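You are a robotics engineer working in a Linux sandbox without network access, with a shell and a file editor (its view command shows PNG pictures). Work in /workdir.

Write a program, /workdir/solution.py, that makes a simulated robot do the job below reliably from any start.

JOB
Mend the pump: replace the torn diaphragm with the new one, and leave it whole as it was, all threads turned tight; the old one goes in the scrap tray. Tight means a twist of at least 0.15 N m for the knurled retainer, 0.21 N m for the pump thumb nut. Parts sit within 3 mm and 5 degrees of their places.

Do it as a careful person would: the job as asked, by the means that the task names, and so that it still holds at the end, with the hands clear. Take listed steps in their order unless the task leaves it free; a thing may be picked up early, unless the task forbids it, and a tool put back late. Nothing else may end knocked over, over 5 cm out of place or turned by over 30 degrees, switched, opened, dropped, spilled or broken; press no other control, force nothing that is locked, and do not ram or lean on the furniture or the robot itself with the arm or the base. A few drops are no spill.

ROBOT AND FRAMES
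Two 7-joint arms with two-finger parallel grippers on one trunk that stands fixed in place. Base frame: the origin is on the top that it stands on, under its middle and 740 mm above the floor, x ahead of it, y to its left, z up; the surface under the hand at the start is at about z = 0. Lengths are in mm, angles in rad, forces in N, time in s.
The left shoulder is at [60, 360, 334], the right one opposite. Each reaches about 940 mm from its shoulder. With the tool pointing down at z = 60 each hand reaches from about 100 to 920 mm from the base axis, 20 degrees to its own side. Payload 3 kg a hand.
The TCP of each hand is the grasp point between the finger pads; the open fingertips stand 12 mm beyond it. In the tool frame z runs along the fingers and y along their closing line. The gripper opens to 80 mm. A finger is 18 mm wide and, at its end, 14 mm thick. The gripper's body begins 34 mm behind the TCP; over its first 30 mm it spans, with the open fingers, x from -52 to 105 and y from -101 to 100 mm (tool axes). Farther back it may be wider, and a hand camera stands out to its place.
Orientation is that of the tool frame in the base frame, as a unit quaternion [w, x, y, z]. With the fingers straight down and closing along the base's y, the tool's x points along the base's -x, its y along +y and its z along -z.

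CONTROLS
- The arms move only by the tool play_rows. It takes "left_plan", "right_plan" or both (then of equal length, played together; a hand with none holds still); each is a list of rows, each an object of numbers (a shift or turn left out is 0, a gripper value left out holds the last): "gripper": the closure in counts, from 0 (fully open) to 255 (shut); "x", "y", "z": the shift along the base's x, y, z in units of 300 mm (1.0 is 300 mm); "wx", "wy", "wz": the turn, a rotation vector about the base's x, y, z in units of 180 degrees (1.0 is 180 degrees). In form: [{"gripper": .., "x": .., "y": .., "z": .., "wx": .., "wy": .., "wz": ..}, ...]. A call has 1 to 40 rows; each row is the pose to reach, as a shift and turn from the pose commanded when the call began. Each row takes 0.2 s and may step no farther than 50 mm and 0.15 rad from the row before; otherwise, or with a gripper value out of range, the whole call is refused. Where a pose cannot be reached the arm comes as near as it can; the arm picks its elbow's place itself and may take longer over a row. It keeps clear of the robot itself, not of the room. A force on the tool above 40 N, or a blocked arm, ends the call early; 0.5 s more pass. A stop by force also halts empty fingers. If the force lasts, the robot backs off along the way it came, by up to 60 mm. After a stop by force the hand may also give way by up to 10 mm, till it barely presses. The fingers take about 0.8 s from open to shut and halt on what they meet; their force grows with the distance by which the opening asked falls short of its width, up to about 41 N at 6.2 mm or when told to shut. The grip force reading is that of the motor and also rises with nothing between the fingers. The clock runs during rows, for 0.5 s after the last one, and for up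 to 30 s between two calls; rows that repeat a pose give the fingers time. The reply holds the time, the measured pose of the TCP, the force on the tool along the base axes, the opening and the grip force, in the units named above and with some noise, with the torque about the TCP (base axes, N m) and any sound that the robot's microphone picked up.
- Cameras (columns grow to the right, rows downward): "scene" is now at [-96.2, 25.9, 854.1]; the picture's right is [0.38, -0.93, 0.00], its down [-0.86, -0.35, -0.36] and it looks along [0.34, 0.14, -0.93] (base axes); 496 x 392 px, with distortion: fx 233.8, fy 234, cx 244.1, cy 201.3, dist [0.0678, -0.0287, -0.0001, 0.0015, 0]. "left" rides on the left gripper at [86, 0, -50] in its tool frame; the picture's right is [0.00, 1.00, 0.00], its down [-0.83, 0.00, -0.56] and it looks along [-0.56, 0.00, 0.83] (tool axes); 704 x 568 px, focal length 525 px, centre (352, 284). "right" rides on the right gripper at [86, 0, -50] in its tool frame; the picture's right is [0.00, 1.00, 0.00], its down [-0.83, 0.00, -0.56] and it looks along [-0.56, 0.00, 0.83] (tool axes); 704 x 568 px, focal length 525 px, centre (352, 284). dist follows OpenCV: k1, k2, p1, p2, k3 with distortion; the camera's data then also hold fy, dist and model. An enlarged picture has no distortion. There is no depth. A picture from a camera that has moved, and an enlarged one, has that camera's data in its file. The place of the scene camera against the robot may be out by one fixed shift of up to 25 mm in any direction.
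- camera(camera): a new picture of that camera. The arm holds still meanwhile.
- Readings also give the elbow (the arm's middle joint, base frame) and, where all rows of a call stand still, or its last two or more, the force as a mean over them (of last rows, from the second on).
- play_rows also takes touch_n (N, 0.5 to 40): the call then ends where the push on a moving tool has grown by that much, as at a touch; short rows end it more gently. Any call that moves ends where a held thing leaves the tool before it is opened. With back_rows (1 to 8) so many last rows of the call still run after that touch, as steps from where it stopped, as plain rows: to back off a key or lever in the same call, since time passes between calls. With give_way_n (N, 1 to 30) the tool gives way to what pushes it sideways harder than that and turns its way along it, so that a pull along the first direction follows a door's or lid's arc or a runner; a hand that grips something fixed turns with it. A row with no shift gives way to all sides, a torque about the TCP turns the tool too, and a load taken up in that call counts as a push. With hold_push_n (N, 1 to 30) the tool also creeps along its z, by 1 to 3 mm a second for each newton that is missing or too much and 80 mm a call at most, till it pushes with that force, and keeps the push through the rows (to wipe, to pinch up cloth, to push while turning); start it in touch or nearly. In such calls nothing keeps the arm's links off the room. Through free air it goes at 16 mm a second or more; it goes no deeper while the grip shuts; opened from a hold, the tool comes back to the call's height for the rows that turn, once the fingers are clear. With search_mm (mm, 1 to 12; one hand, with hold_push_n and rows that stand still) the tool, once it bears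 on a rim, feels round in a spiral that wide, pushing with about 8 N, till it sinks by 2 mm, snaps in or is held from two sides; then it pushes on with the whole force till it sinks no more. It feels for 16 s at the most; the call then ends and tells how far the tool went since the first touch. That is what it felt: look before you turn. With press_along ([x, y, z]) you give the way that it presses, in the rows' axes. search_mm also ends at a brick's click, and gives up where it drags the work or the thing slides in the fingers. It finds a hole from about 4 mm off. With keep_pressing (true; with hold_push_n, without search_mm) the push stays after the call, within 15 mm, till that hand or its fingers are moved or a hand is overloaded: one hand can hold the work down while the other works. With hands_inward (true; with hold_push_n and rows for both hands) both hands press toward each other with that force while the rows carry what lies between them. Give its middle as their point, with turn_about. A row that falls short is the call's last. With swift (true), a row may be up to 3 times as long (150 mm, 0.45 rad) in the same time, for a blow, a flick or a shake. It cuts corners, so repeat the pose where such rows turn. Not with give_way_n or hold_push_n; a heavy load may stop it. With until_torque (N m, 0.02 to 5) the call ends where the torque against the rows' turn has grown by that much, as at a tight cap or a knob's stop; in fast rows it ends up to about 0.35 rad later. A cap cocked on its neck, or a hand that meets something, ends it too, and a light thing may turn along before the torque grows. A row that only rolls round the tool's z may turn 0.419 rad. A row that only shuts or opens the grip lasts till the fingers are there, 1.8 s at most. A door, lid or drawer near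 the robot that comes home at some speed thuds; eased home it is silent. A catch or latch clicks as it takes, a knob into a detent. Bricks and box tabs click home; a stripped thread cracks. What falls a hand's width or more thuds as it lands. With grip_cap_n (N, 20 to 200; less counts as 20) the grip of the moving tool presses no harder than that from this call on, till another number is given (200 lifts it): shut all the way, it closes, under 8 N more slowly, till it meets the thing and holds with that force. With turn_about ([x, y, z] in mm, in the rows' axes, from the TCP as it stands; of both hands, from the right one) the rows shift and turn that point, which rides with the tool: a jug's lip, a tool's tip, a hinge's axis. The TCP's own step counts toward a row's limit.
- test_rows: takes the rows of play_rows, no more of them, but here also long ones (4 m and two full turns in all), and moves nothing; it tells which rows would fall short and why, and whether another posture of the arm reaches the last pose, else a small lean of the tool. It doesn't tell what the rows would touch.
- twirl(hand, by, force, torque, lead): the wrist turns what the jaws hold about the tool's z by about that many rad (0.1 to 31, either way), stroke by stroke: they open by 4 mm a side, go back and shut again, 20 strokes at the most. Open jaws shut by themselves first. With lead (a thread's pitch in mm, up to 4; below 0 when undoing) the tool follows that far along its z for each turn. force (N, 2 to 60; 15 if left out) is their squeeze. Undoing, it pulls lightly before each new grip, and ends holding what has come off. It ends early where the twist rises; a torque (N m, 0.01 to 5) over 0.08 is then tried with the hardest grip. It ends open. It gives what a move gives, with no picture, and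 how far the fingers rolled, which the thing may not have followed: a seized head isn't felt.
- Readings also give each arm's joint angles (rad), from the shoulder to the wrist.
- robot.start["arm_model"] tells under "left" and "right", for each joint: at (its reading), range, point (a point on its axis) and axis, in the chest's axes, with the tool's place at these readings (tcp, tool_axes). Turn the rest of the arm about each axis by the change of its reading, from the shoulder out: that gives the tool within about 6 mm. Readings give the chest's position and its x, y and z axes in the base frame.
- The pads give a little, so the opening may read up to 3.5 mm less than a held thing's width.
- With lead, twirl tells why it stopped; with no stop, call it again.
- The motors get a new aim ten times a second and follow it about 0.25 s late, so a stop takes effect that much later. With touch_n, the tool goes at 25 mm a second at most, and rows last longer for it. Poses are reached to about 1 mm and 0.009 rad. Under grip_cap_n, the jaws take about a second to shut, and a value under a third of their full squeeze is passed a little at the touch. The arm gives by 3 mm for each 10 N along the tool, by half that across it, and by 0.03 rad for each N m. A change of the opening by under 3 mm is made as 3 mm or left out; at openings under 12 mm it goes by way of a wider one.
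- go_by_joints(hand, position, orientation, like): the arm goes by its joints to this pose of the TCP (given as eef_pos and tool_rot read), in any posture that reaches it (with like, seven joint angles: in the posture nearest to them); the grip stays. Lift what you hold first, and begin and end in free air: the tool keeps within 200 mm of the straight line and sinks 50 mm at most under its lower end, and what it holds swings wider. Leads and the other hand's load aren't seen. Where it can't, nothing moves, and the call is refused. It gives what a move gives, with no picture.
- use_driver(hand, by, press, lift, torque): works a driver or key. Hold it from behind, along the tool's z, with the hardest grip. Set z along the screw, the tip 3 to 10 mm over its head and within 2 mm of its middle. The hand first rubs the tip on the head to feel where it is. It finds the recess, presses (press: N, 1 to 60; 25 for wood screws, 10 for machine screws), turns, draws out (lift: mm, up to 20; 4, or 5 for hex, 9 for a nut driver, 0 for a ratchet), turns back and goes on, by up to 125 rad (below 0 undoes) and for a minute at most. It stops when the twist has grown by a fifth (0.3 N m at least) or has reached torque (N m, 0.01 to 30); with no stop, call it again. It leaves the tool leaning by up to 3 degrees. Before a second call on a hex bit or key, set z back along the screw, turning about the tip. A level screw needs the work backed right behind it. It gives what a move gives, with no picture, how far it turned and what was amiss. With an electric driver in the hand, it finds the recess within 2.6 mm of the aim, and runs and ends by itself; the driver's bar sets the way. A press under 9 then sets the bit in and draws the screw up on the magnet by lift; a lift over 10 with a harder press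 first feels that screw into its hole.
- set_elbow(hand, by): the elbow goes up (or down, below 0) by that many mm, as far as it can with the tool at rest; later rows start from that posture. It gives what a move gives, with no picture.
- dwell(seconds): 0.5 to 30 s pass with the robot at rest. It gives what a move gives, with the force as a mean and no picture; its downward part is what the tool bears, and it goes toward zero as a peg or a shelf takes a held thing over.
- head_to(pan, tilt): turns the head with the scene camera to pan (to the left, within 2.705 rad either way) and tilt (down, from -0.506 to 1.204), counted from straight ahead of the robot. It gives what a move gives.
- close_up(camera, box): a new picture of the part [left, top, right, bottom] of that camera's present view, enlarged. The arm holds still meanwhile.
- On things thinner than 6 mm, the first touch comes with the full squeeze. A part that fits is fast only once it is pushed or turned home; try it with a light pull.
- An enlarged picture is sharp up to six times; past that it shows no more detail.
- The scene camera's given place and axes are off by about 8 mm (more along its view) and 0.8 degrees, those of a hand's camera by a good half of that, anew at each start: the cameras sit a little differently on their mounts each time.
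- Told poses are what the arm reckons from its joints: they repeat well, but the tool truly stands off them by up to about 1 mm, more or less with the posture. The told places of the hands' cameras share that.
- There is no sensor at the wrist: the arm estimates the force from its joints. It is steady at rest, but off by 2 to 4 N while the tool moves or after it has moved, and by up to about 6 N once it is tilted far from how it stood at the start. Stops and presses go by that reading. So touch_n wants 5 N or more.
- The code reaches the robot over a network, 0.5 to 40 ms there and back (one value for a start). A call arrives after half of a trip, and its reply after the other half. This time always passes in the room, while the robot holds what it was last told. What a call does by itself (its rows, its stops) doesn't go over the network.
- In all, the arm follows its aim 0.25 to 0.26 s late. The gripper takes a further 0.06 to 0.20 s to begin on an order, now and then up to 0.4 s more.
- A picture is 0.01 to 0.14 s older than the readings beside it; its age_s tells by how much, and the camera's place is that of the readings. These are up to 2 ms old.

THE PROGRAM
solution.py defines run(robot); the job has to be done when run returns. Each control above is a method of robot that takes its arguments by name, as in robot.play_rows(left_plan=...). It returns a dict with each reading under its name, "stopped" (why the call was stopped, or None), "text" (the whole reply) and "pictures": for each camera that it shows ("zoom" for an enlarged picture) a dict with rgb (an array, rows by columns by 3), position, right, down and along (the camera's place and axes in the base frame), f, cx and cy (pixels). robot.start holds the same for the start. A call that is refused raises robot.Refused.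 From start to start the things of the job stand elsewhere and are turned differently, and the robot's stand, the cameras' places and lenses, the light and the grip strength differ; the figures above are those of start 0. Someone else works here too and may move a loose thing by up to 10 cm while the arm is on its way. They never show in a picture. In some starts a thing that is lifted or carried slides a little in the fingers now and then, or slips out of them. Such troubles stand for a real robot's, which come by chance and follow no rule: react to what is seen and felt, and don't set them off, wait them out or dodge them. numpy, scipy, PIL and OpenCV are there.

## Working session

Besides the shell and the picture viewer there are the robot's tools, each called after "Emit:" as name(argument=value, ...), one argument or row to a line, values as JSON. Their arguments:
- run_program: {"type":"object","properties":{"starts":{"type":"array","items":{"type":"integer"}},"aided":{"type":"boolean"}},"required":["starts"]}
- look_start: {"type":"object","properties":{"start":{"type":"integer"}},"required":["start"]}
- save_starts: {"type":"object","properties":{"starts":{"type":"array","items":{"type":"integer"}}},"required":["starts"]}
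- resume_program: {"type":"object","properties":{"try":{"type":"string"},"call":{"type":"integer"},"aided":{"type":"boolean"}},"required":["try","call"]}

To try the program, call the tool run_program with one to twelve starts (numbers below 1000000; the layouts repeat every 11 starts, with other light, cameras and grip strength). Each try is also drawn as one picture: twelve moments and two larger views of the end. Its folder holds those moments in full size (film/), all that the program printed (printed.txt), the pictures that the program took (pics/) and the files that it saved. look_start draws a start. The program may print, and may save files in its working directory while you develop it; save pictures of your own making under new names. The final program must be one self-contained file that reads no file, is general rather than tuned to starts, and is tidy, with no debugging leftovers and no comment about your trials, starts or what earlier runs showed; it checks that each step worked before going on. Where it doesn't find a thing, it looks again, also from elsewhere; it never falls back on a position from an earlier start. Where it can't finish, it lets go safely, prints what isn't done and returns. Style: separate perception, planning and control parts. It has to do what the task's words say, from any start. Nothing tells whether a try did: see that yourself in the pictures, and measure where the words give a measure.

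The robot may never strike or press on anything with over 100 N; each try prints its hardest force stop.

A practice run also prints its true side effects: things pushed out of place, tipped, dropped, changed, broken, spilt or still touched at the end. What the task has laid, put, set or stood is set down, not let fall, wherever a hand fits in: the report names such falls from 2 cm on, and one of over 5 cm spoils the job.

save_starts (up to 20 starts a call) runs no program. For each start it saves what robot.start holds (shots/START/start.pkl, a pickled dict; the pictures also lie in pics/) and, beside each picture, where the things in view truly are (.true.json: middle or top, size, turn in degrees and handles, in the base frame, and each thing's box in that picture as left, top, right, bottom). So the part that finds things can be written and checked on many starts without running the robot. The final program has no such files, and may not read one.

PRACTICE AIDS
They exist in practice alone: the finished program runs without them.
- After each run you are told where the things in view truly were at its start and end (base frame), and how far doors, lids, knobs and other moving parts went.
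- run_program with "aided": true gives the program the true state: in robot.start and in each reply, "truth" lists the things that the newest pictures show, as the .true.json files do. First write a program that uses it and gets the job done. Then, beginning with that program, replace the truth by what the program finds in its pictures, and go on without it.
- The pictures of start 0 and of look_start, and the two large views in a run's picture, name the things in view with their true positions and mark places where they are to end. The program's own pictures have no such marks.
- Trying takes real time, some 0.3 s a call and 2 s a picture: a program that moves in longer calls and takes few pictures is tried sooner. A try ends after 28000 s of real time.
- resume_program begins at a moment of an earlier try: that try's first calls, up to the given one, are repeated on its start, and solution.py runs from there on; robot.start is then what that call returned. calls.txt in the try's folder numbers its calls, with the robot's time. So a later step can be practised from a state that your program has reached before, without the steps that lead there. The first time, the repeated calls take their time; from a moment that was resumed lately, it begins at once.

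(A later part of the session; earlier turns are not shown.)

```bash
cd /workdir && cat src/f_job.py
```

```text
# --------------------------------------------------------------------------------------------
# The job
#
# The pump stands too near the left arm's base for a hand to work on it, so the right hand wheels
# it out first and puts it back at the end.  Only the left hand reaches the spares board.
# --------------------------------------------------------------------------------------------

def persist(action, recovery=None, attempts=8):
    """Do something; after trouble, set things right and do it again."""
    for attempt in range(attempts):
        try:
            if attempt and recovery:
                recovery()
            return action()
        except Trouble as trouble:
            print(f"Trouble: {trouble}.")
    raise Lost("that went wrong too often")


class Job:
    RESTS = {"left": level((330, 610), 380, -2.54), "right": level((400, -430), 330, np.pi)}
    SURVEYS = [level((470, -130), 400, np.pi), looking_at((300, -120), 490), looking_at((250, 170), 490)]
    PUMP_AREA, TRAY_AREA = level((180, 220), 0, -1.57), level((160, -110))
    BOARD_AREA, BOARD_LOOKOUT = level((200, 490), SPARE_HEIGHT), level((330, 610), 330, 0.79)
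    BOARD_LEVELS = (SPARE_HEIGHT, BOARD_TOP, 0)
    HUB, CROSSING = (225, 45), level((400, 250), 340, np.pi)
    HAND_OVER_ROOM, TUMBLING_ROOM = ring(48, 4, 25), ring(75, 4, 25)
    PATIENCE = 3000.0  # after so many seconds, nothing more is searched for

    def __init__(self, robot):
        self.left, self.right = Arm(robot, "left"), Arm(robot, "right")
        self.nuts = [make_nut(x) for x in (STUD_X, -STUD_X)]
        self.covers = self.nuts + make_plates() + [make_retainer()]
        self.torn = make_diaphragm("torn diaphragm", BROWN, self.nuts[0])
        self.spare = make_diaphragm("new diaphragm", GREY, self.nuts[0])
        self.pump, self.tray = Pump(self.covers + [self.torn]), make_tray()
        self.floor = Floor()
        self.lying, self.obstacles, self.surveys = [], [], []
        self.tried, self.sighted, self.rooms = [], [], []
        self.home = self.home_view = None
        self.wheeled = False

    def steps(self):
        """What there is to do, in order."""
        def moving(verb, part, deliver):
            return f"{verb} the {part.name}", partial(self.transfer, self.right, part, deliver)

        return ([("bring the pump within reach", self.bring_out)]
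                + [moving("take off", part, self.park) for part in self.covers]
                + [("scrap the torn diaphragm", self.discard), ("fetch the new diaphragm", self.fetch)]
                + [moving("fit", part, self.fit) for part in [self.spare] + self.covers[::-1]]
                + [(f"check the twist of the {nut.name}", partial(self.retighten, nut))
                   for nut in self.nuts[::-1]]
                + [("put the pump back in its place", self.bring_home)])

    # Getting about and looking

    def things(self, besides=None):
        """What is known to stand on the table, without the parts at a given pose."""
        return [self.pump, self.tray] + self.obstacles + [
            part for part in self.lying
            if besides is None or distance(place_of(part.pose), place_of(besides)) > 15]

    def travel(self, arm, goal, then=(), tries=8):
        """Go to a pose from which the hand also reaches some further ones."""
        arm.unwind()
        arm.straighten()
        for route in plan_routes(self.floor, arm.path_through, arm.aim, goal)[:tries]:
            if arm.reaches(route + list(then)):
                arm.move(route)
                arm.straighten()
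                return arm.settle()
        raise Unreachable(f"the {arm.side} arm has no way to {np.round(goal[:3, 3])}")

    def has_tried(self, pose):
        """Whether a like pose was tried since a hand last took or laid something."""
        return is_among(pose, self.tried)

    def approach_way(self, arm, ways, height=HOVER, top=TRAVEL):
        """Go to hover over the start of the first way that the hand can go and rise from; gives that way."""
        for way in sorted(ways, key=lambda way: self.has_tried(way[0]))[:24]:
            self.tried.append(way[0])
            with suppress(Unreachable):
                self.travel(arm, hovering(way[0], height), way + [at_height(way[-1], top)],
                            tries=8 if len(ways) == 1 else 3)
                return way
        raise Trouble(f"the {arm.side} arm does not reach {np.round(ways[0][0][:3, 3])}")

    def approach(self, arm, poses, **heights):
        return self.approach_way(arm, [[pose] for pose in poses], **heights)[0]

    def view_from(self, arm, pose):
        self.travel(arm, pose)
        return arm.look()

    def views_from(self, arm, poses):
        for pose in poses:
            with suppress(Unreachable):
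                yield self.view_from(arm, pose)

    def find(self, arm, thing, guesses, radius, views=(), finder=seek):
        """Find a thing in some views, else in new ones; gives the view that shows it."""
        lookouts = plan_lookouts(self.floor, arm.base, place_of(guesses[0]))
        for view in chain(views, self.views_from(arm, lookouts)):
            sighting = best_of(finder(view, thing, guess, radius) for guess in guesses)
            if sighting:
                thing.pose = sighting.pose
                return view
        raise Lost(f"the {thing.name} is nowhere to be seen")

    def expect(self, view, thing, radius=12.0, heights=()):
        """Renew the pose of a thing that should be about where it was."""
        guesses = [at_height(thing.pose, z) for z in heights] or [thing.pose]
        sighting = best_of(seek_near(view, thing, guess, radius) for guess in guesses)
        if not sighting:
            raise Trouble(f"the {thing.name} is not as expected")
        thing.pose = sighting.pose

    def measure(self, arm, thing, views):
        """Learn from several views just where a thing is, and how the camera sits."""
        mount, error, pose = arm.eye.mount, arm.eye.error, thing.pose
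        for _ in range(2):
            sightings = list(filter(None, (seek_near(view, thing, pose, 25) for view in views)))
            pose = calibrate(sightings, thing, pose[2, 3]) if sightings else pose
        if sum(bool(confirm(view, thing, pose)) for view in views) < 3:
            arm.eye.mount, arm.eye.error = mount, error
            raise Trouble(f"the views of the {thing.name} do not agree")
        thing.pose = pose

    def withdraw(self, arm):
        """Bring a hand up into free air; it keeps a part that it carries."""
        if not arm.held and arm.opening < 60:
            arm.release(arm.opening + PLAY + arm.SQUEEZE)
        if arm.folding:
            arm.move([at_height(arm.aim, max(arm.aim[2, 3], 45))], 5.0)
            if arm.folding == 1:
                arm.move([arm.pose_at(arm.FOLDED)], 35.0)
            arm.fold([share for share in (0.8, 0.6, 0.4, 0.2) if share < arm.folding] + [0.0])
        elif arm.aim[2, 3] < TRAVEL:
            arm.rise(TRAVEL)

    def rest(self, arm):
        self.withdraw(arm)
        if arm is self.left and arm.aim[1, 3] < self.CROSSING[1, 3]:
            self.travel(arm, self.CROSSING)
        self.travel(arm, self.RESTS[arm.side])

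    # Moving the pump

    def map_floor(self):
        self.floor = Floor()
        self.floor.note(self.surveys, [(self.pump.shape, self.home), (self.tray.shape, self.tray.pose)])

    def survey(self):
        arm = self.right
        self.surveys = [self.view_from(arm, pose) for pose in self.SURVEYS]
        arm.eye.learn_table(self.surveys)
        view = self.find(arm, self.pump, [self.PUMP_AREA], 160, self.surveys[:0:-1], first_sight)
        if not self.wheeled:
            self.home, self.home_view = self.pump.pose, view
        self.find(arm, self.tray, [self.TRAY_AREA], 120, self.surveys[1:])
        self.map_floor()

    def wheel(self, moves):
        arm, grip = self.right, self.pump.pose @ Pump.MOTOR_GRIP
        hub, over = level(self.HUB, TRAVEL, yaw_of(grip)), at_height(grip, TRAVEL - 10)
        self.travel(arm, hub)
        for _ in range(3):
            if arm.reaches([over, grip]):
                break
            arm.raise_elbow(-60)
        arm.play([80.0])
        arm.move([over])
        arm.descend(grip, 48)
        arm.grasp(Pump.MOTOR_WIDTH)
        self.wheeled = True
        wheel_pump(arm, self.pump, moves)
        arm.move([at_height(arm.aim, TRAVEL - 10), turned(hub, yaw_of(arm.aim) - yaw_of(hub))])

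    def bring_out(self):
        def attempt():
            self.survey()
            moves = plan_way_out(self.floor, self.tray, self.pump.pose)
            if moves:
                self.wheel(moves)
            above = at_height(self.pump.pose, 230)
            self.measure(self.right, self.pump,
                         [self.view_from(self.right, turned(above, turn)) for turn in (1.2, 0, -1.2)])

        persist(partial(self.rest, self.left))
        persist(attempt, partial(self.withdraw, self.right))
        home = seek_near(self.home_view, self.pump, self.home, 20)
        tray = seek_near(self.surveys[1], self.tray, self.tray.pose, 20)
        self.home = home.pose if home else self.home
        self.tray.pose = tray.pose if tray else self.tray.pose
        self.map_floor()
        self.home_view, self.surveys = None, []

    def bring_home(self):
        def attempt():
            for tolerance in tolerances:
                self.find(arm, pump, [pump.pose], 120, [self.view_from(arm, self.SURVEYS[-1])])
                error = inverse(self.home) @ pump.pose
                if max(np.linalg.norm(place_of(error)), 60 * abs(yaw_of(error))) < tolerance:
                    return
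                self.wheel(plan_way_back(self.floor, self.tray, pump.pose, self.home))
            raise Trouble("the pump is not back in its place")

        arm, pump, tolerances = self.right, self.pump, iter((2, 2.5, 5, 12, 20, 30))
        persist(attempt, partial(self.withdraw, arm))

    # Moving parts

    def transfer(self, arm, part, deliver):
        def attempt():
            if part in self.pump.parts:
                self.take_off(part)
            elif part is self.torn and self.tray.holds(part.middle) and not part.dropped:
                return
            elif arm is self.left and part.astray and is_for_right_hand(part.middle[:2]):
                return
            elif arm is self.left and distance(place_of(part.pose), arm.base) < 330:
                self.pick_up_close(arm, part)
            else:
                self.pick_up(arm, part)
            deliver(arm, part)

        persist(attempt, partial(self.recover, arm, part), attempts=16)

    def recover(self, arm, part):
        """End with empty fingers, knowing where the part, the pump and the tray are."""
        self.withdraw(arm)
        held = arm.held
        if held:
            self.park(arm, part)
        if arm is self.right:
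            self.review_pump(part)
        astray = not held and part not in self.pump.parts
        if arm is self.right and (astray or part is self.torn):
            with suppress(Lost):
                self.find(arm, self.tray, [self.tray.pose], 120)
        if astray:
            self.locate(arm, part)

    def review_pump(self, part):
        """Find the pump anew, unless something hides it, and see whether a part is on it."""
        arm, pump = self.right, self.pump
        self.withdraw(arm)
        view = self.view_from(arm, hovering(grip_on_pump(pump, part)))
        others = pump.without(part)
        pumps = [Pump(others), Pump(others + [part])]
        sighting = best_of(seek_near(view, each, pump.pose) for each in pumps)
        if not sighting:
            lookout = self.view_from(arm, self.SURVEYS[-1])
            sighting = best_of(seek(lookout, each, pump.pose, 130) for each in pumps)
        if sighting:
            shift, pump.pose = distance(place_of(sighting.pose), place_of(pump.pose)), sighting.pose
            if shift > 15:
                raise Trouble("the pump has been moved")
        if on_pump(view, pump, part, seated=False):
            self.forget(part)
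            pump.assemble(others + [part])
        elif part in pump.parts:
            part.pose = at_height(pump.seat_of(part), 0)
            pump.assemble(others)

    def forget(self, part):
        self.lying = [other for other in self.lying if other is not part]

    def suspects(self, arm, part):
        """Places at which a part may lie that has gone astray, the likeliest first."""
        def allowed(points):
            weights = np.interp(self.floor.gaps(points), (-20, 0), (0.15, 1.0))
            for place in places:
                weights[np.linalg.norm(points[..., :2] - place, axis=-1) < 30] = 0
            return weights

        last, places = level(place_of(part.pose), 0, yaw_of(part.pose)), []
        nooks = [*carry(self.pump.pose, Pump.NOOKS)[:, :2], place_of(self.tray.pose), place_of(last)]
        nooks += [place_of(other.pose) for other in self.lying]
        nooks.sort(key=partial(distance, place_of(last)))
        for view in self.views_from(arm, plan_lookouts(self.floor, arm.base, place_of(last))):
            for thing in [self.pump] + self.lying:
                view.cover(thing.shape, thing.pose)
            hint = hints(view, part, last, 330, allowed)[0]
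            if hint.support > 0.1:
                nooks.insert(int(hint.support < 0.45), place_of(hint.pose))
            for place in nooks[:4]:
                if all(distance(place, other) > 20 for other in places):
                    places.append(place)
                    yield place
            del nooks[:4]

    def examine(self, arm, part, place, aside=0.0):
        """Look for a part from several sides of a place."""
        things = self.things()
        point = np.r_[place, heights_over(things, place, 0).max() + 12]
        poses = plan_close_looks(self.floor, self.pump, arm.base, point, aside)
        views = list(islice(self.views_from(arm, poses), 3))
        return seek_fallen(views, part, place, things) if len(views) > 1 else Sighting(part.pose, 0.0, [])

    def search(self, arm, part, most):
        """Examine one place after the other for a part; gives the views that show it.

        A doubtful sighting gets a second look from other sides, and counts for less where the
        part was believed to be before.  Any sighting counts for less on unknown ground.
        """
        def worth(sighting):
            middle = part.middle_at(sighting.pose)
            before = sum(distance(middle, other) < 8 for other in self.sighted)
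            return (sighting.support - 0.1 * (self.floor.gaps(middle[None])[0] < -5)
                    - 0.06 * before * (sighting.support < 0.72))

        sightings = []
        for count, place in enumerate(islice(self.suspects(arm, part), most)):
            if arm.clock > self.PATIENCE:
                raise Lost(f"the search for the {part.name} takes too long")
            sighting = self.examine(arm, part, place)
            if 0.38 < sighting.support < 0.75:
                second = self.examine(arm, part, part.middle_at(sighting.pose)[:2], aside=0.45)
                sighting = second if second.matches else sighting
            sightings += [sighting] * int(sighting.support > 0.48)
            if max(map(worth, sightings), default=0) > max(0.45, 0.6 - 0.015 * count):
                break
        if not sightings:
            raise Lost(f"the {part.name} is nowhere to be seen")
        best = max(sightings, key=worth)
        part.pose = best.pose
        self.sighted.append(part.middle)
        return [match.view.behind([]) for match in best.matches]

    def locate(self, arm, part, places=40):
        """Find a part that has fallen or been moved, the room round it, and what it has knocked aside."""
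        self.forget(part)
        views = []
        if arm is self.left and part.pose[1, 3] > self.CROSSING[1, 3]:
            with suppress(Lost):
                views = [self.find(arm, part, [at_height(part.pose, z) for z in self.BOARD_LEVELS], 200)]
        views = views or self.search(arm, part, places)
        part.astray = True
        self.lying.append(part)
        self.floor.note(views, [(thing.shape, thing.pose) for thing in self.things()], part.middle[:2], 150)
        for other in [each for each in self.lying if each not in (part, self.torn)]:
            if any(is_gone(view, other) for view in views):
                with suppress(Lost):
                    self.locate(arm, other, places=4)

    def take_off(self, part):
        arm, pump = self.right, self.pump
        self.approach(arm, [grip_on_pump(pump, part)])
        arm.play([part.width + PLAY])
        view = arm.look()
        self.expect(view, pump)
        if not on_pump(view, pump, part, seated=False):
            raise Trouble(f"the {part.name} is not on the pump")
        arm.descend(grip_on_pump(pump, part))
        part.pose = pump.seat_of(part)
        if part.thread:
            Spanner(arm, part, part.pose).undo()
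            part.pose = raised(arm.pose, -part.grip)
        else:
            arm.grasp(part.width)
        arm.take(part)
        pump.assemble(pump.without(part))
        self.withdraw(arm)

    def pick_up(self, arm, part):
        things = [thing for thing in self.things(None if part.astray else part.pose) if thing is not part]
        grips = plan_grips(self.floor, things, arm.base, part)
        if part.astray and (not grips or self.has_tried(grips[0])
                            or assess(self.floor, things, grips[:1], part.width + PLAY)[0] < 0):
            pushes = [way for way in plan_pushes(self.floor, things, arm.base, part)
                      if not self.has_tried(way[0])]
            if pushes:
                self.shove(arm, part, pushes)
                raise Trouble(f"the {part.name} had to be shoved into the open")
        if not grips:
            raise Lost(f"the {part.name} lies so that no hand can grip it")
        grip = self.approach(arm, grips)
        arm.play([part.width + PLAY])
        if not part.astray:
            grip = inverse(part.pose) @ grip
            self.expect(arm.look(), part)
            grip = part.pose @ grip
        self.lift(arm, part, grip, HOVER if part.astray else 30)

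    def shove(self, arm, part, pushes):
        start, end = self.approach_way(arm, pushes)
        shift = end[:3, 3] - start[:3, 3]
        arm.play([0.0])
        arm.descend(start, HOVER)
        arm.play(arm.path_through([shifted(arm.aim, shift)], 5.0), touch_n=12.0)
        part.pose = shifted(part.pose, (*(place_of(arm.pose) - place_of(start)), 0))
        arm.move([hovering(shifted(arm.aim, -0.05 * shift))])

    def pick_up_close(self, arm, part):
        arm.play([80.0])
        self.travel(arm, arm.pose_at(arm.STRETCHED))
        arm.fold((0.5, 1.0))
        views = [arm.look()]
        for pose in plan_close_views(arm.base, part):
            arm.move([pose])
            views.append(arm.look())
        if arm.eye.error > 2:
            self.measure(arm, part, views)
        else:
            sighting = seek_fallen(views[1:], part, part.middle[:2], [])
            if sighting.support < 0.35:
                raise Trouble(f"the {part.name} is not as expected")
            part.pose = sighting.pose
        grip = min(plan_close_grips(arm.base, part), key=self.has_tried)
        self.tried.append(grip)
        self.lift(arm, part, grip, 18)

    def lift(self, arm, part, grip, gently):
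        arm.descend(grip, gently, spare=5.0 if tilt_of(part.pose) < 0.1 else 2.0)
        if arm.is_square_to(part):
            arm.grasp(part.width)
        else:
            arm.grasp(part.shape.top, part.width + 4)
        arm.take(part)
        self.forget(part)
        self.tried, self.sighted, part.astray = [], [], False
        self.withdraw(arm)

    def lay(self, arm, part, pose, resting):
        """Lower a part to where it rests at this height with the hand at this pose, and let go."""
        arm.move([raised(pose, 14)])
        arm.lower(raised(pose, -min(resting + 4, table_gap(pose, part.width + PLAY))))
        early = arm.pose[2, 3] - pose[2, 3]
        if early > 11:
            self.obstacles.append(Thing("something", part.shape, part.colour, 0, pose @ arm.hold))
            part.stand = None
            raise Trouble(f"something is in the way of the {part.name}")
        part.pose = level(place_of(arm.pose @ arm.hold), resting if early > -2.5 else 0,
                          yaw_of(arm.pose @ arm.hold))
        arm.release(part.width + PLAY)
        self.lying.append(part)
        self.tried = []

    def spot_for(self, part, askew):
        """Where to lay a part; one that is held askew needs room for the hand to lean."""
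        if part.stand in self.lying and not askew and not part.stand.astray:
            return raised(part.stand.pose, part.stand.shape.top)
        stand, things = self.spare.stand, self.things()
        if stand in self.lying:
            things.append(Thing("hand-over", self.HAND_OVER_ROOM, GREY, 0, stand.pose))
        room = self.TUMBLING_ROOM if askew else self.HAND_OVER_ROOM if part is stand else part.shape
        return plan_spot(self.floor, things, part, room)

    def park(self, arm, part):
        """Lay a part aside.  One that is held too far askew is set on its edge and left to tip."""
        spot = self.spot_for(part, tilt_of(arm.hold) > 0.35)
        if arm is self.left and arm.aim[1, 3] > self.CROSSING[1, 3]:
            self.travel(arm, self.CROSSING)
        pose = self.approach(arm, plan_layings(self.floor, self.things(spot), arm.base, part, spot, arm.hold))
        self.lay(arm, part, pose, spot[2, 3])
        arm.move([raised(arm.aim, 25), hovering(pose)])
        if tilt_of(pose @ arm.hold) > 0.15:
            raise Trouble(f"the {part.name} may not stand upright yet")
        self.expect(arm.look(), part)
        if arm is self.left:
            part.pose = turned(part.pose, yaw_of(spot) - yaw_of(part.pose))

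    def scrap(self, arm, part):
        things = [thing for thing in self.things() if thing is not self.tray]
        poses = plan_scrapping(self.floor, things, arm.base, self.tray, arm.hold)
        pose = inverse(self.tray.pose) @ self.approach(arm, poses, height=2 * HOVER, top=HOVER)
        lookout = arm.aim
        self.expect(arm.look(), self.tray)
        pose = self.tray.pose @ pose
        arm.move([raised(pose, 50), raised(pose, 14)])
        arm.lower(pose)
        part.pose, part.dropped = level(place_of(arm.pose @ arm.hold), TRAY_FLOOR), False
        arm.release(part.width + 8)
        self.lying.append(part)
        arm.move([raised(pose, 50), lookout])
        view = arm.look()
        self.expect(view, self.tray)
        self.expect(view, part, 25)
        if not self.tray.holds(part.middle):
            raise Trouble(f"the {part.name} is not in the tray")

    def discard(self):
        try:
            self.transfer(self.right, self.torn, self.scrap)
        except Lost:
            if self.right.held or not self.tray.holds(self.torn.middle):
                raise
            print("The torn diaphragm has fallen into the tray and stays as it lies.")

    def fetch(self):
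        arm = self.left
        persist(partial(self.rest, self.right))
        view = persist(partial(self.view_from, arm, self.BOARD_LOOKOUT))
        arm.eye.learn_table([view])
        self.find(arm, self.spare, [self.BOARD_AREA], 150, [view], first_sight)
        self.transfer(arm, self.spare, self.park)
        persist(partial(self.rest, arm))

    # Putting the pump together

    def fit(self, arm, part):
        pump, seat = self.pump, self.pump.seat_of(part)

        def entry(offset):
            return shifted(at_height(seat, part.pin), (*offset, 0)) @ inverse(arm.hold)

        for offset in np.vstack([(0, 0), circle(1.4, corners=6)[[0, 3, 1, 4, 2, 5]]]):
            if angle_between(np.eye(4), arm.hold) > 0.1 or abs(arm.hold[0, 3]) > 8:
                raise Trouble(f"the {part.name} is held askew")
            self.travel(arm, raised(entry(offset), 14))
            if part.period:
                view = self.see_hold(arm)
                if part.dropped and is_upside_down(view, part, view.hand @ arm.hold):
                    self.turn_over(arm, part)
                    raise Trouble(f"the {part.name} had to be turned over")
            if Spanner(arm, part, seat).start(entry(offset)) if part.thread else slip_on(arm, entry(offset)):
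                break
        else:
            raise Trouble(f"the {part.name} does not go on")
        if part.thread:
            arm.held = None
            pump.assemble(pump.parts + [part])
            Spanner(arm, part, seat).do_up()
        else:
            self.push_home(arm, part, seat)
            pump.assemble(pump.parts + [part])
        self.inspect(part)

    def see_hold(self, arm):
        view, plate = arm.look(), arm.held
        hold = in_hand(view, plate, arm.hold)
        if hold is None or tilt_of(hold) > 0.1:
            raise Trouble(f"the {plate.name} has shifted in the fingers")
        arm.hold = hold
        return view

    def go_to_room(self, arm, hands):
        """Go over a place with room for some poses of the hand against a plate; gives the plate's pose.

        Places that have served before come last.
        """
        spots = plan_room(self.floor, self.things(), arm.base, hands)
        for spot in sorted(spots, key=lambda spot: is_among(spot, self.rooms, 45)):
            poses = [spot @ hand for hand in hands]
            with suppress(Unreachable):
                self.travel(arm, raised(poses[0], 40), poses + [at_height(poses[-1], TRAVEL)], tries=2)
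                self.rooms.append(spot)
                return spot
        raise Lost(f"there is no room to turn the {arm.held.name} over")

    def turn_over(self, arm, plate):
        """Lay a plate down, take it by one end, stand it on the other and let it tip over."""
        spot = self.go_to_room(arm, [inverse(arm.hold), BY_END])
        self.lay(arm, plate, spot @ inverse(arm.hold), 0)
        arm.move([raised(arm.aim, 45), raised(spot @ BY_END, 45)])
        self.lift(arm, plate, spot @ BY_END, 15)
        spot = self.go_to_room(arm, [on_end(plate)])
        self.lay(arm, plate, spot @ on_end(plate), 0)
        plate.pose = spot
        arm.move([raised(arm.aim, 60)], 8.0)
        self.travel(arm, level(place_of(spot), TRAVEL, -np.pi / 2))

    def push_home(self, arm, part, seat):
        """Slide a part that is over its pins down to its seat, and let go."""
        arm.move([at_height(seat @ inverse(arm.hold), arm.aim[2, 3])])
        for _ in range(3):
            goal = (seat @ inverse(arm.hold))[2, 3]
            if not arm.lower(at_height(arm.aim, goal - 5), touch=12.0):
                raise Trouble(f"nothing bears the {part.name}")
            if part.period:
                self.see_hold(arm)
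            short = (arm.pose @ arm.hold)[2, 3] - seat[2, 3]
            if short < (2.0 if part.period else 8.0):
                part.pose = seat
                return arm.release(part.width + PLAY)
            arm.rub(0.8)
        raise Trouble(f"the {part.name} sticks on its way down")

    def inspect(self, part):
        arm = self.right
        arm.move([raised(arm.aim, 30), hovering(grip_on_pump(self.pump, part))])
        view = arm.look()
        self.expect(view, self.pump)
        if not on_pump(view, self.pump, part, seated=True):
            raise Trouble(f"the {part.name} does not sit in its place")

    def retighten(self, nut):
        def attempt():
            self.approach(arm, [grip_on_pump(pump, nut)])
            self.expect(arm.look(), pump)
            arm.descend(grip_on_pump(pump, nut))
            Spanner(arm, nut, pump.seat_of(nut)).do_up()
            self.inspect(nut)

        arm, pump = self.right, self.pump
        persist(attempt, partial(self.review_pump, nut), attempts=4)

    def finish(self):
        """Lay down what is still held, and bring both hands clear."""
        for arm in (self.left, self.right):
            with suppress(Trouble, Lost):
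                self.withdraw(arm)
                if arm.held:
                    self.park(arm, arm.held)
            with suppress(Trouble, Lost):
                self.rest(arm)


def run(robot):
    job = Job(robot)
    steps = job.steps()
    for index, (_, step) in enumerate(steps):
        try:
            step()
        except Lost as reason:
            print(f"Giving up: {reason}.  Not done: {'; '.join(name for name, _ in steps[index:])}.")
            break
    else:
        print("The pump is mended.")
    job.finish()
```

```bash
cd /workdir && sed -n 1,369p src/c_percept.py
```

```text
# --------------------------------------------------------------------------------------------
# Perception
#
# Things are found by fitting their edges to a picture of a hand camera.  A hand's frame has its
# origin at the TCP, z from the fingertips toward the wrist and x toward the camera.
# --------------------------------------------------------------------------------------------

def chroma(rgb):
    logs = np.log(rgb + 4)
    return logs[..., :2] - logs[..., 1:]


class Eye:
    """A hand camera.  `mount` is how it sits against its told place, good to `error` mm."""

    def __init__(self):
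        self.mount, self.error = np.eye(4), 5.0
        self.table = None

    def learn_table(self, views):
        """Take the commonest warm colour in the pictures for that of the table."""
        colours = np.vstack([chroma(view.rgb[::4, ::4]).reshape(-1, 2) for view in views])
        colours = colours[(colours > (0.05, 0.1)).all(1)]
        self.table = np.median(colours, 0)
        for _ in range(3):
            self.table = np.median(colours[(np.abs(colours - self.table) < (0.06, 0.1)).all(1)], 0)

    def has(self, colour, rgb):
        relative = chroma(rgb) - self.table
        return ((relative > colour[0]) & (relative < colour[1])).all(-1)


class View:
    """One picture of a hand camera, with the hand's pose and opening at that time."""

    def __init__(self, picture, eye, hand, opening):
        self.eye, self.hand, self.screens = eye, hand, []
        self.rgb = cv2.GaussianBlur(np.asarray(picture["rgb"], np.float32), (0, 0), 0.9)
        self.black = 0.3 * np.median(self.rgb[::8, ::8].mean(-1))
        self.focal = picture["f"]
        self.centre = np.array([picture["cx"], picture["cy"]]) - 0.5
        axes = np.c_[picture["right"], picture["down"], picture["along"]]
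        self.told = frame(picture["position"], Rotation.from_matrix(axes).as_rotvec())
        self.open = np.zeros(self.rgb.shape[:2], np.uint8)
        self.open[3:-3, 3:-3] = 1
        slack = eye.error
        finger = lifted(box(-9 - slack, 9 + slack, -1 - slack, 15 + slack), 0) + (0, opening / 2, 0)
        finger = np.vstack([finger + (0, 0, -9.5 - slack), finger + (0, 0, 25)])
        for side in (1, -1):
            self.paint(self.open, carry(hand, finger * (1, side, 1)), 0)

    @property
    def camera(self):
        return self.told @ self.eye.mount

    def paint(self, image, points, value, grown=0):
        """Fill the outline of a convex body's corners in an image."""
        hull = cv2.convexHull(self.project(points).round().astype(np.int32))
        cv2.fillConvexPoly(image, hull, value)
        cv2.polylines(image, [hull], True, value, 2 * grown + 1)

    def cover(self, shape, pose):
        """Leave out what a shape hides."""
        for solid in shape.solids:
            self.paint(self.open, carry(pose, solid.corners()), 0, grown=6)

    def project(self, points):
        local = carry(inverse(self.camera), points)
        return self.centre + self.focal * local[..., :2] / np.maximum(local[..., 2:], 1.0)

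    @staticmethod
    def sample(image, pixels):
        grid = pixels.reshape(-1, *np.atleast_2d(pixels).shape[-2:]).astype(np.float32)
        values = cv2.remap(image, grid, None, cv2.INTER_LINEAR)
        return values.reshape(pixels.shape[:-1] + image.shape[2:])

    def shows(self, pixels):
        return self.sample(self.open, pixels) > 0

    def pixels_per_mm(self, point):
        return self.focal / distance(point, self.camera[:3, 3])

    def behind(self, things):
        """The same view, knowing that some things may hide what is looked for."""
        view = copy(self)
        view.screens = things
        return view

    def clear(self, points):
        """Which points are in the picture, with nothing known in front of them."""
        return np.all([self.shows(self.project(points))]
                      + [thing.shows(points, self.camera[:3, 3]) for thing in self.screens], 0)

    def visible(self, shape, pose, points):
        """Which of a shape's points this picture can show."""
        return shape.shown(points, carry(inverse(pose), self.camera[:3, 3])) & self.clear(carry(pose, points))

    def coloured(self, colour, points):
        """The share of some points that have a colour; what is nearly black counts as grey."""
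        if not len(points):
            return 0.0
        rgb = self.sample(self.rgb, self.project(points))
        return np.mean(self.eye.has(colour, rgb) | (rgb.mean(-1) < self.black) & (colour == GREY))


@dataclass
class Match:
    """Edge points of a shape, each with the line in a picture on which it was found."""
    view: View
    points: np.ndarray
    normals: np.ndarray
    offsets: np.ndarray
    expected: int

    def errors(self, pose):
        return (self.view.project(carry(pose, self.points)) * self.normals).sum(1) - self.offsets


@dataclass
class Sighting:
    """Where a shape was seen; `support` is the share of its edges that the pictures bear out."""
    pose: np.ndarray
    support: float
    matches: list


def match_edges(view, shape, pose, reach):
    """Look across each edge of the shape, up to `reach` pixels, for an edge in the picture."""
    points, tangents = shape.edges(carry(inverse(pose), view.camera[:3, 3]))
    clear = view.clear(carry(pose, points))
    points, tangents = points[clear], tangents[clear]
    if len(points) < 12:
        return Match(view, np.zeros((0, 3)), np.zeros((0, 2)), np.zeros(0), 1)
    pixels = view.project(carry(pose, points))
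    along = view.project(carry(pose, points + 0.1 * tangents)) - pixels
    along /= np.linalg.norm(along, axis=1)[:, None] + 1e-9
    normals = np.c_[along[:, 1], -along[:, 0]]
    steps = np.arange(-np.ceil(reach) - 1.5, np.ceil(reach) + 1.6, 0.5)
    line = pixels[:, None] + steps[None, :, None] * normals[:, None]
    profile = np.mean([view.sample(view.rgb, line + k * along[:, None])
                       for k in (-2, -1, 0, 1, 2)], 0)
    profile /= profile.mean(1, keepdims=True) + 16
    slope = np.linalg.norm(profile[:, 2:] - profile[:, :-2], axis=2)
    before, here, after, steps = slope[:, :-2], slope[:, 1:-1], slope[:, 2:], steps[2:-2]
    peak = (here >= before) & (here > after) & (here > 0.035)
    worth = peak * np.sqrt(here) * np.exp(-(steps / reach) ** 2)
    rows, best = np.arange(len(points)), worth.argmax(1)
    before, here, after = before[rows, best], here[rows, best], after[rows, best]
    shift = steps[best] + 0.25 * (after - before) / np.maximum(2 * here - before - after, 1e-6)
    found = peak[rows, best] & view.shows(pixels + shift[:, None] * normals)
    offsets = (pixels * normals).sum(1) + shift
    return Match(view, points[found], normals[found], offsets[found], len(points))


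def adjust(errors, values, spread, tolerance):
    """Robust least squares for values that are about zero within `spread`; 0 holds one fixed."""
    spread = np.array(spread, float)
    basis = np.diag(spread)[spread > 0]
    x = values[spread > 0] / spread[spread > 0]
    for _ in range(3):
        now = errors(x @ basis)
        jacobian = np.array([errors((x + 1e-3 * e) @ basis) - now for e in np.eye(len(x))]).T / 1e-3
        weights = 0.1 / (1 + (now / tolerance) ** 2) ** 2
        x = x - np.linalg.solve(jacobian.T @ (weights[:, None] * jacobian) + np.eye(len(x)),
                                jacobian.T @ (weights * now) + x)
    return x @ basis


def fit(views, shape, guess, spread, slack):
    """Move a shape that lies within `slack` mm of its pictures onto them.

    `spread` tells how far it may shift along, and turn about, its own axes.
    """
    scale = np.mean([view.pixels_per_mm(carry(guess, (0, 0, shape.top))) for view in views])
    tolerance = max(1.0, 0.25 * scale)

    def errors(x):
        return np.concatenate([match.errors(guess @ frame(x[:3], x[3:])) for match in matches])

    change, pose = np.zeros(6), guess
    for reach in np.geomspace(max(2 * tolerance, slack * scale), 1.5 * tolerance, 5):
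        matches = [match_edges(view, shape, pose, reach) for view in views]
        if len(errors(change)) < 12:
            return Sighting(guess, 0.0, matches)
        change = adjust(errors, change, spread, reach / 2)
        pose = guess @ frame(change[:3], change[3:])
    near = np.abs(errors(change)) < tolerance
    return Sighting(pose, near.sum() / sum(match.expected for match in matches), matches)


def best_of(sightings):
    return max(filter(None, sightings), key=lambda sighting: sighting.support, default=None)


def credible(view, thing, sighting):
    face = thing.shape.face[view.visible(thing.shape, sighting.pose, thing.shape.face)]
    if sighting.support >= 0.45 and view.coloured(thing.colour, carry(sighting.pose, face)) >= 0.6:
        return sighting
    return None


def confirm(view, thing, guess, slack=2.5):
    """The thing if it stands level at about this pose, else None."""
    spread = (4, 4, 0.7 * view.eye.error, 0, 0, 0.06 if thing.period else 0)
    return credible(view, thing, fit([view], thing.shape, guess, spread, slack))


def plan_fields(view, thing, centre, half, cell):
    """Edge strength in eight directions, and the thing's colour, on a level square of cells."""
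    ticks = np.arange(-half, half + 1) * cell
    x, y = np.meshgrid(centre[0] + ticks, centre[1] + ticks)
    pixels = view.project(np.dstack([x, y, np.full_like(x, centre[2])]))
    blur = max(0.3, 0.4 * cell * view.pixels_per_mm(centre))
    plan = view.sample(cv2.GaussianBlur(view.rgb, (0, 0), blur), pixels)
    shown = cv2.erode(view.shows(pixels).astype(np.uint8), np.ones((3, 3)))
    dx, dy = (cv2.Sobel(np.log(plan + 16), cv2.CV_32F, *d, scale=0.125) for d in ((1, 0), (0, 1)))
    cos2, sin2 = (dx * dx - dy * dy).sum(2), 2 * (dx * dy).sum(2)
    strength = shown * np.hypot(cos2, sin2) / (np.hypot(cos2, sin2) + 0.06 ** 2)
    angle = np.arctan2(sin2, cos2) / 2
    edges = [cv2.GaussianBlur(strength * np.cos(angle - k * np.pi / 8) ** 8, (0, 0), 0.8)
             for k in range(8)]
    return np.array(edges + [shown * view.eye.has(thing.colour, plan)], np.float32)


def template(view, shape, pose, centre, whole):
    """Edge points, their directions (0 to 7) and inner points, as they fall on a level plane.

    Only the face, not the `whole` shape, keeps its look when it is slid far.
    """
    def flat(points):
        rays = carry(pose, points) - eye
        return (eye + rays * (centre[2] - eye[2]) / rays[:, 2:] - centre)[:, :2]

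    eye = view.camera[:3, 3]
    on_face = shape.points[:, 2] == shape.top
    points, tangents = (shape.edges(carry(inverse(pose), eye)) if whole
                        else (shape.points[on_face], shape.tangents[on_face]))
    step = max(1, len(points) // (140 if whole else 70))
    spots = flat(points[::step])
    along = flat(points[::step] + tangents[::step]) - spots
    directions = np.round(np.arctan2(along[:, 0], -along[:, 1]) * 8 / np.pi).astype(int) % 8
    return spots, directions, flat(shape.core if whole else shape.face)


def scan(views, thing, poses, centre, radius, rises=(0,), whole=True, allowed=None):
    """Slide a thing over the pictures from each of some poses that lie about a centre.

    Gives the best place for each pose as a sighting, the likeliest first.
    """
    cell = 2.0 if thing.period and not whole else 1.25
    templates = [[template(view, thing.shape, pose, centre, whole) for view in views] for pose in poses]
    span = int(radius / cell)
    margin = int(max(np.abs(spots).max() for each in templates for spots, _, _ in each) / cell) + 6
    fields = [np.stack([plan_fields(view, thing, centre + (0, 0, rise), span + margin, cell)
                        for rise in rises], 1) for view in views]
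    ticks = np.arange(-span, span + 1) * cell
    shifts = np.stack(np.meshgrid(rises, ticks, ticks, indexing="ij")[::-1], -1)
    weights = allowed(centre + shifts) if allowed else 1.0

    def mean_over(field, layers, spots):
        corners = np.round(spots / cell).astype(int) + margin
        return sum(field[layer, :, j:j + len(ticks), i:i + len(ticks)]
                   for layer, (i, j) in zip(layers, corners)) / len(spots)

    found = []
    for pose, each in zip(poses, templates):
        score = weights * sum(mean_over(field, directions, spots) * (0.2 + mean_over(field, repeat(8), inner))
                              for field, (spots, directions, inner) in zip(fields, each))
        best = np.unravel_index(score.argmax(), score.shape)
        found.append(Sighting(shifted(pose, shifts[best]), score[best] / len(views), []))
    return sorted(found, key=lambda sighting: -sighting.support)


def seek_near(view, thing, guess, radius=12.0):
    """The thing if it stands level within `radius` of this pose and is turned alike."""
    poses = [turned(guess, turn) for turn in (np.linspace(-0.07, 0.07, 5) if thing.period else [0])]
    centre = carry(guess, (0, 0, thing.shape.top))
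    rises = (0, 4, -4) if view.eye.error > 2 else (0,)
    starts = [start.pose for rise in rises
              for start in scan([view], thing, poses, centre, radius, [rise])[:6 // len(rises)]]
    sighting = best_of(confirm(view, thing, start) for start in [guess] + starts)
    if sighting:
        ray = carry(sighting.pose, (0, 0, thing.shape.top)) - view.camera[:3, 3]
        sighting.pose = shifted(sighting.pose, ray * (guess[2, 3] - sighting.pose[2, 3]) / ray[2])
    return sighting


def hints(view, thing, guess, radius, allowed=None):
    """Level poses within `radius` of a guess at which the picture looks like the thing's face."""
    period = min(thing.period, np.pi)
    poses = [turned(guess, turn) for turn in (np.arange(-period / 2, period / 2, 0.07) if period else [0])]
    return scan([view], thing, poses, carry(guess, (0, 0, thing.shape.top)), radius, [0], False, allowed)


def seek(view, thing, guess, radius):
    """The thing if it stands level within `radius` of the guess."""
    flips = (0, np.pi) if thing.period > np.pi else (0,)
    return best_of(seek_near(view, thing, turned(hint.pose, flip))
                   for hint in hints(view, thing, guess, radius)[:2] for flip in flips)


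def attitudes(part):
    """The ways in which a part may be turned after a fall."""
    if part.period:
        tips = ((0, 0, 0), (0.5, 0, 0), (-0.5, 0, 0), (0, 0.3, 0), (0, -0.3, 0))
        yaws = yaw_of(part.pose) + np.arange(-part.period / 2, part.period / 2, 0.08)
        return [level((0, 0), 0, yaw) @ frame(rotation=tip) for yaw, tip in product(yaws, tips)]
    return [leaning(level((0, 0), 0, yaw), tilt)
            for tilt in np.pi / 10 * np.arange(6 if part.reversible else 11)
            for yaw in np.linspace(0, 2 * np.pi, 1 + int(19 * np.sin(tilt)), endpoint=False)]


def squared(part, pose):
    """A fitted pose without a needless tilt or gap to the table; a round part has its y axis level."""
    tilt, middle = tilt_of(pose), part.middle_at(pose)
    if np.sin(tilt) < (0.05 if part.period else 0.1):
        yaw, tilt = yaw_of(pose if part.period else part.pose), np.pi * round(tilt / np.pi)
        middle[2] = part.shape.top / 2 if middle[2] < part.shape.top / 2 + 3 else middle[2]
    elif part.period:
        return pose
    else:
        yaw = bearing(pose[:2, 2])
    return leaning(frame(middle, (0, 0, yaw)), tilt) @ frame((0, 0, -part.shape.top / 2))


def heights_over(things, place, within):
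    """The heights over a place that come within some distance of the table or of a thing."""
    column = np.array([(place[0], place[1], z) for z in range(4, 175, 6)], float)
    return column[np.min([column[:, 2] - 5] + [thing.gaps(column) for thing in things], 0) < within, 2]


def plausibility(sighting, part, things):
    """How well a sighting is borne out by its edges and colour, and by what it rests on."""
    views = [match.view for match in sighting.matches]
    edges, core = (carry(sighting.pose, points) for points in (part.shape.points, part.shape.core))
    gap = min([edges[:, 2].min()] + [thing.gaps(edges).min() for thing in things])
    buried = max([(thing.gaps(core) < -1).mean() for thing in things], default=0.0)
    clear = [view.clear(core) for view in views]
    tint = np.average([view.coloured(part.colour, core[seen]) for view, seen in zip(views, clear)],
                      weights=np.sum(clear, 1) + 1e-9)
    return (sighting.support * min(1.0, 0.4 + tint) * min(1.0, 0.4 + np.mean(clear))
            - 0.02 * min(abs(gap), 6) - buried)


def seek_fallen(views, part, place, things):
    """A part if it lies near a place in any attitude, borne by the table or by known things."""
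    def vacant(middles):
        others = [thing for thing in things if isinstance(thing, Part)]
        return np.all([other.gaps(middles) > 0.3 * shape.top for other in others], 0)

    shape, centre = part.shape, np.array([place[0], place[1], 4.0])
    views = [view.behind([thing for thing in things if thing.gaps(centre) < 160]) for view in views]
    rises = heights_over(things, place, 42) - centre[2]
    poses = [frame(centre) @ attitude @ frame((0, 0, -shape.top / 2)) for attitude in attitudes(part)]
    spread = (3, 3, 3, 0.15, 0.15, 0.08 if part.period else 0)
    sightings = [fit(views, shape, start.pose, spread, 3.0) for radius, count in ((45, 24), (8, 8))
                 for start in scan(views, part, poses, centre, radius, rises, allowed=vacant)[:count]]
    return best_of(Sighting(squared(part, each.pose), plausibility(each, part, things), each.matches)
                   for each in sightings)


def on_pump(view, pump, part, seated):
    """Whether a part is on its pins and, if that is asked, down on its seat."""
    seat = pump.seat_of(part)
    rises = (0, 3, 6, 9) if part.thread and not seated else (0,)
    sighting = best_of(seek_near(view, part, raised(seat, rise)) for rise in rises)
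    return bool(sighting) and distance(place_of(sighting.pose), place_of(seat)) < (1.8 if seated else 5)
```

```bash
cd /workdir && ls runs/036_start101/ runs/036_start101/film | head -40; cat runs/036_start101/printed.txt; grep -n "stop\|block" runs/036_start101/calls.txt | head -20; wc -l runs/036_start101/calls.txt
```

```text
runs/036_start101/:
calls.txt
film
film.png
pics
printed.txt
solution.py

runs/036_start101/film:
00_0s.png
01_63s.png
02_97s.png
03_164s.png
04_270s.png
05_377s.png
06_585s.png
07_765s.png
08_943s.png
09_1168s.png
10_1370s.png
11_1633s.png
Trouble: the retainer slipped out of the fingers.
Trouble: the right arm did not get there: stopped in row 2 (right hand): the arm was blocked (hand on something outside); the commanded pose is now the measured one.
Trouble: the right arm did not get there: stopped in row 5 (right hand): the force on the tool passed its limit at 49 N (the readings are from after the stop); the commanded pose is now the measured one.
Trouble: the right arm did not get there: stopped in row 3 (right hand): the arm was blocked (hand on something outside); the commanded pose is now the measured one.
Trouble: the retainer slipped out of the fingers.
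Trouble: the fingers met something on their way down.
Trouble: the right arm does not reach [ 157. -333.   13.].
Trouble: the right arm does not reach [ 153. -366.   14.].
Trouble: the right arm does not reach [ 156. -367.   22.].
Trouble: the right arm does not reach [ 157. -333.   13.].
Trouble: the right arm does not reach [ 157. -333.   13.].
Trouble: the right arm does not reach [ 157. -333.   13.].
Trouble: the right arm does not reach [ 157. -333.   13.].
Trouble: the right arm does not reach [ 157. -333.   13.].
Trouble: the right arm does not reach [ 157. -333.   13.].
Trouble: the right arm does not reach [ 157. -333.   13.].
Giving up: that went wrong too often.  Not done: take off the retainer; scrap the torn diaphragm; fetch the new diaphragm; fit the new diaphragm; fit the retainer; fit the chamber plate; fit the valve plate; fit the head gasket; fit the pump head; fit the thumb nut; fit the thumb nut; check the twist of the thumb nut; check the twist of the thumb nut; put the pump back in its place.
1790 runs/036_start101/calls.txt
```

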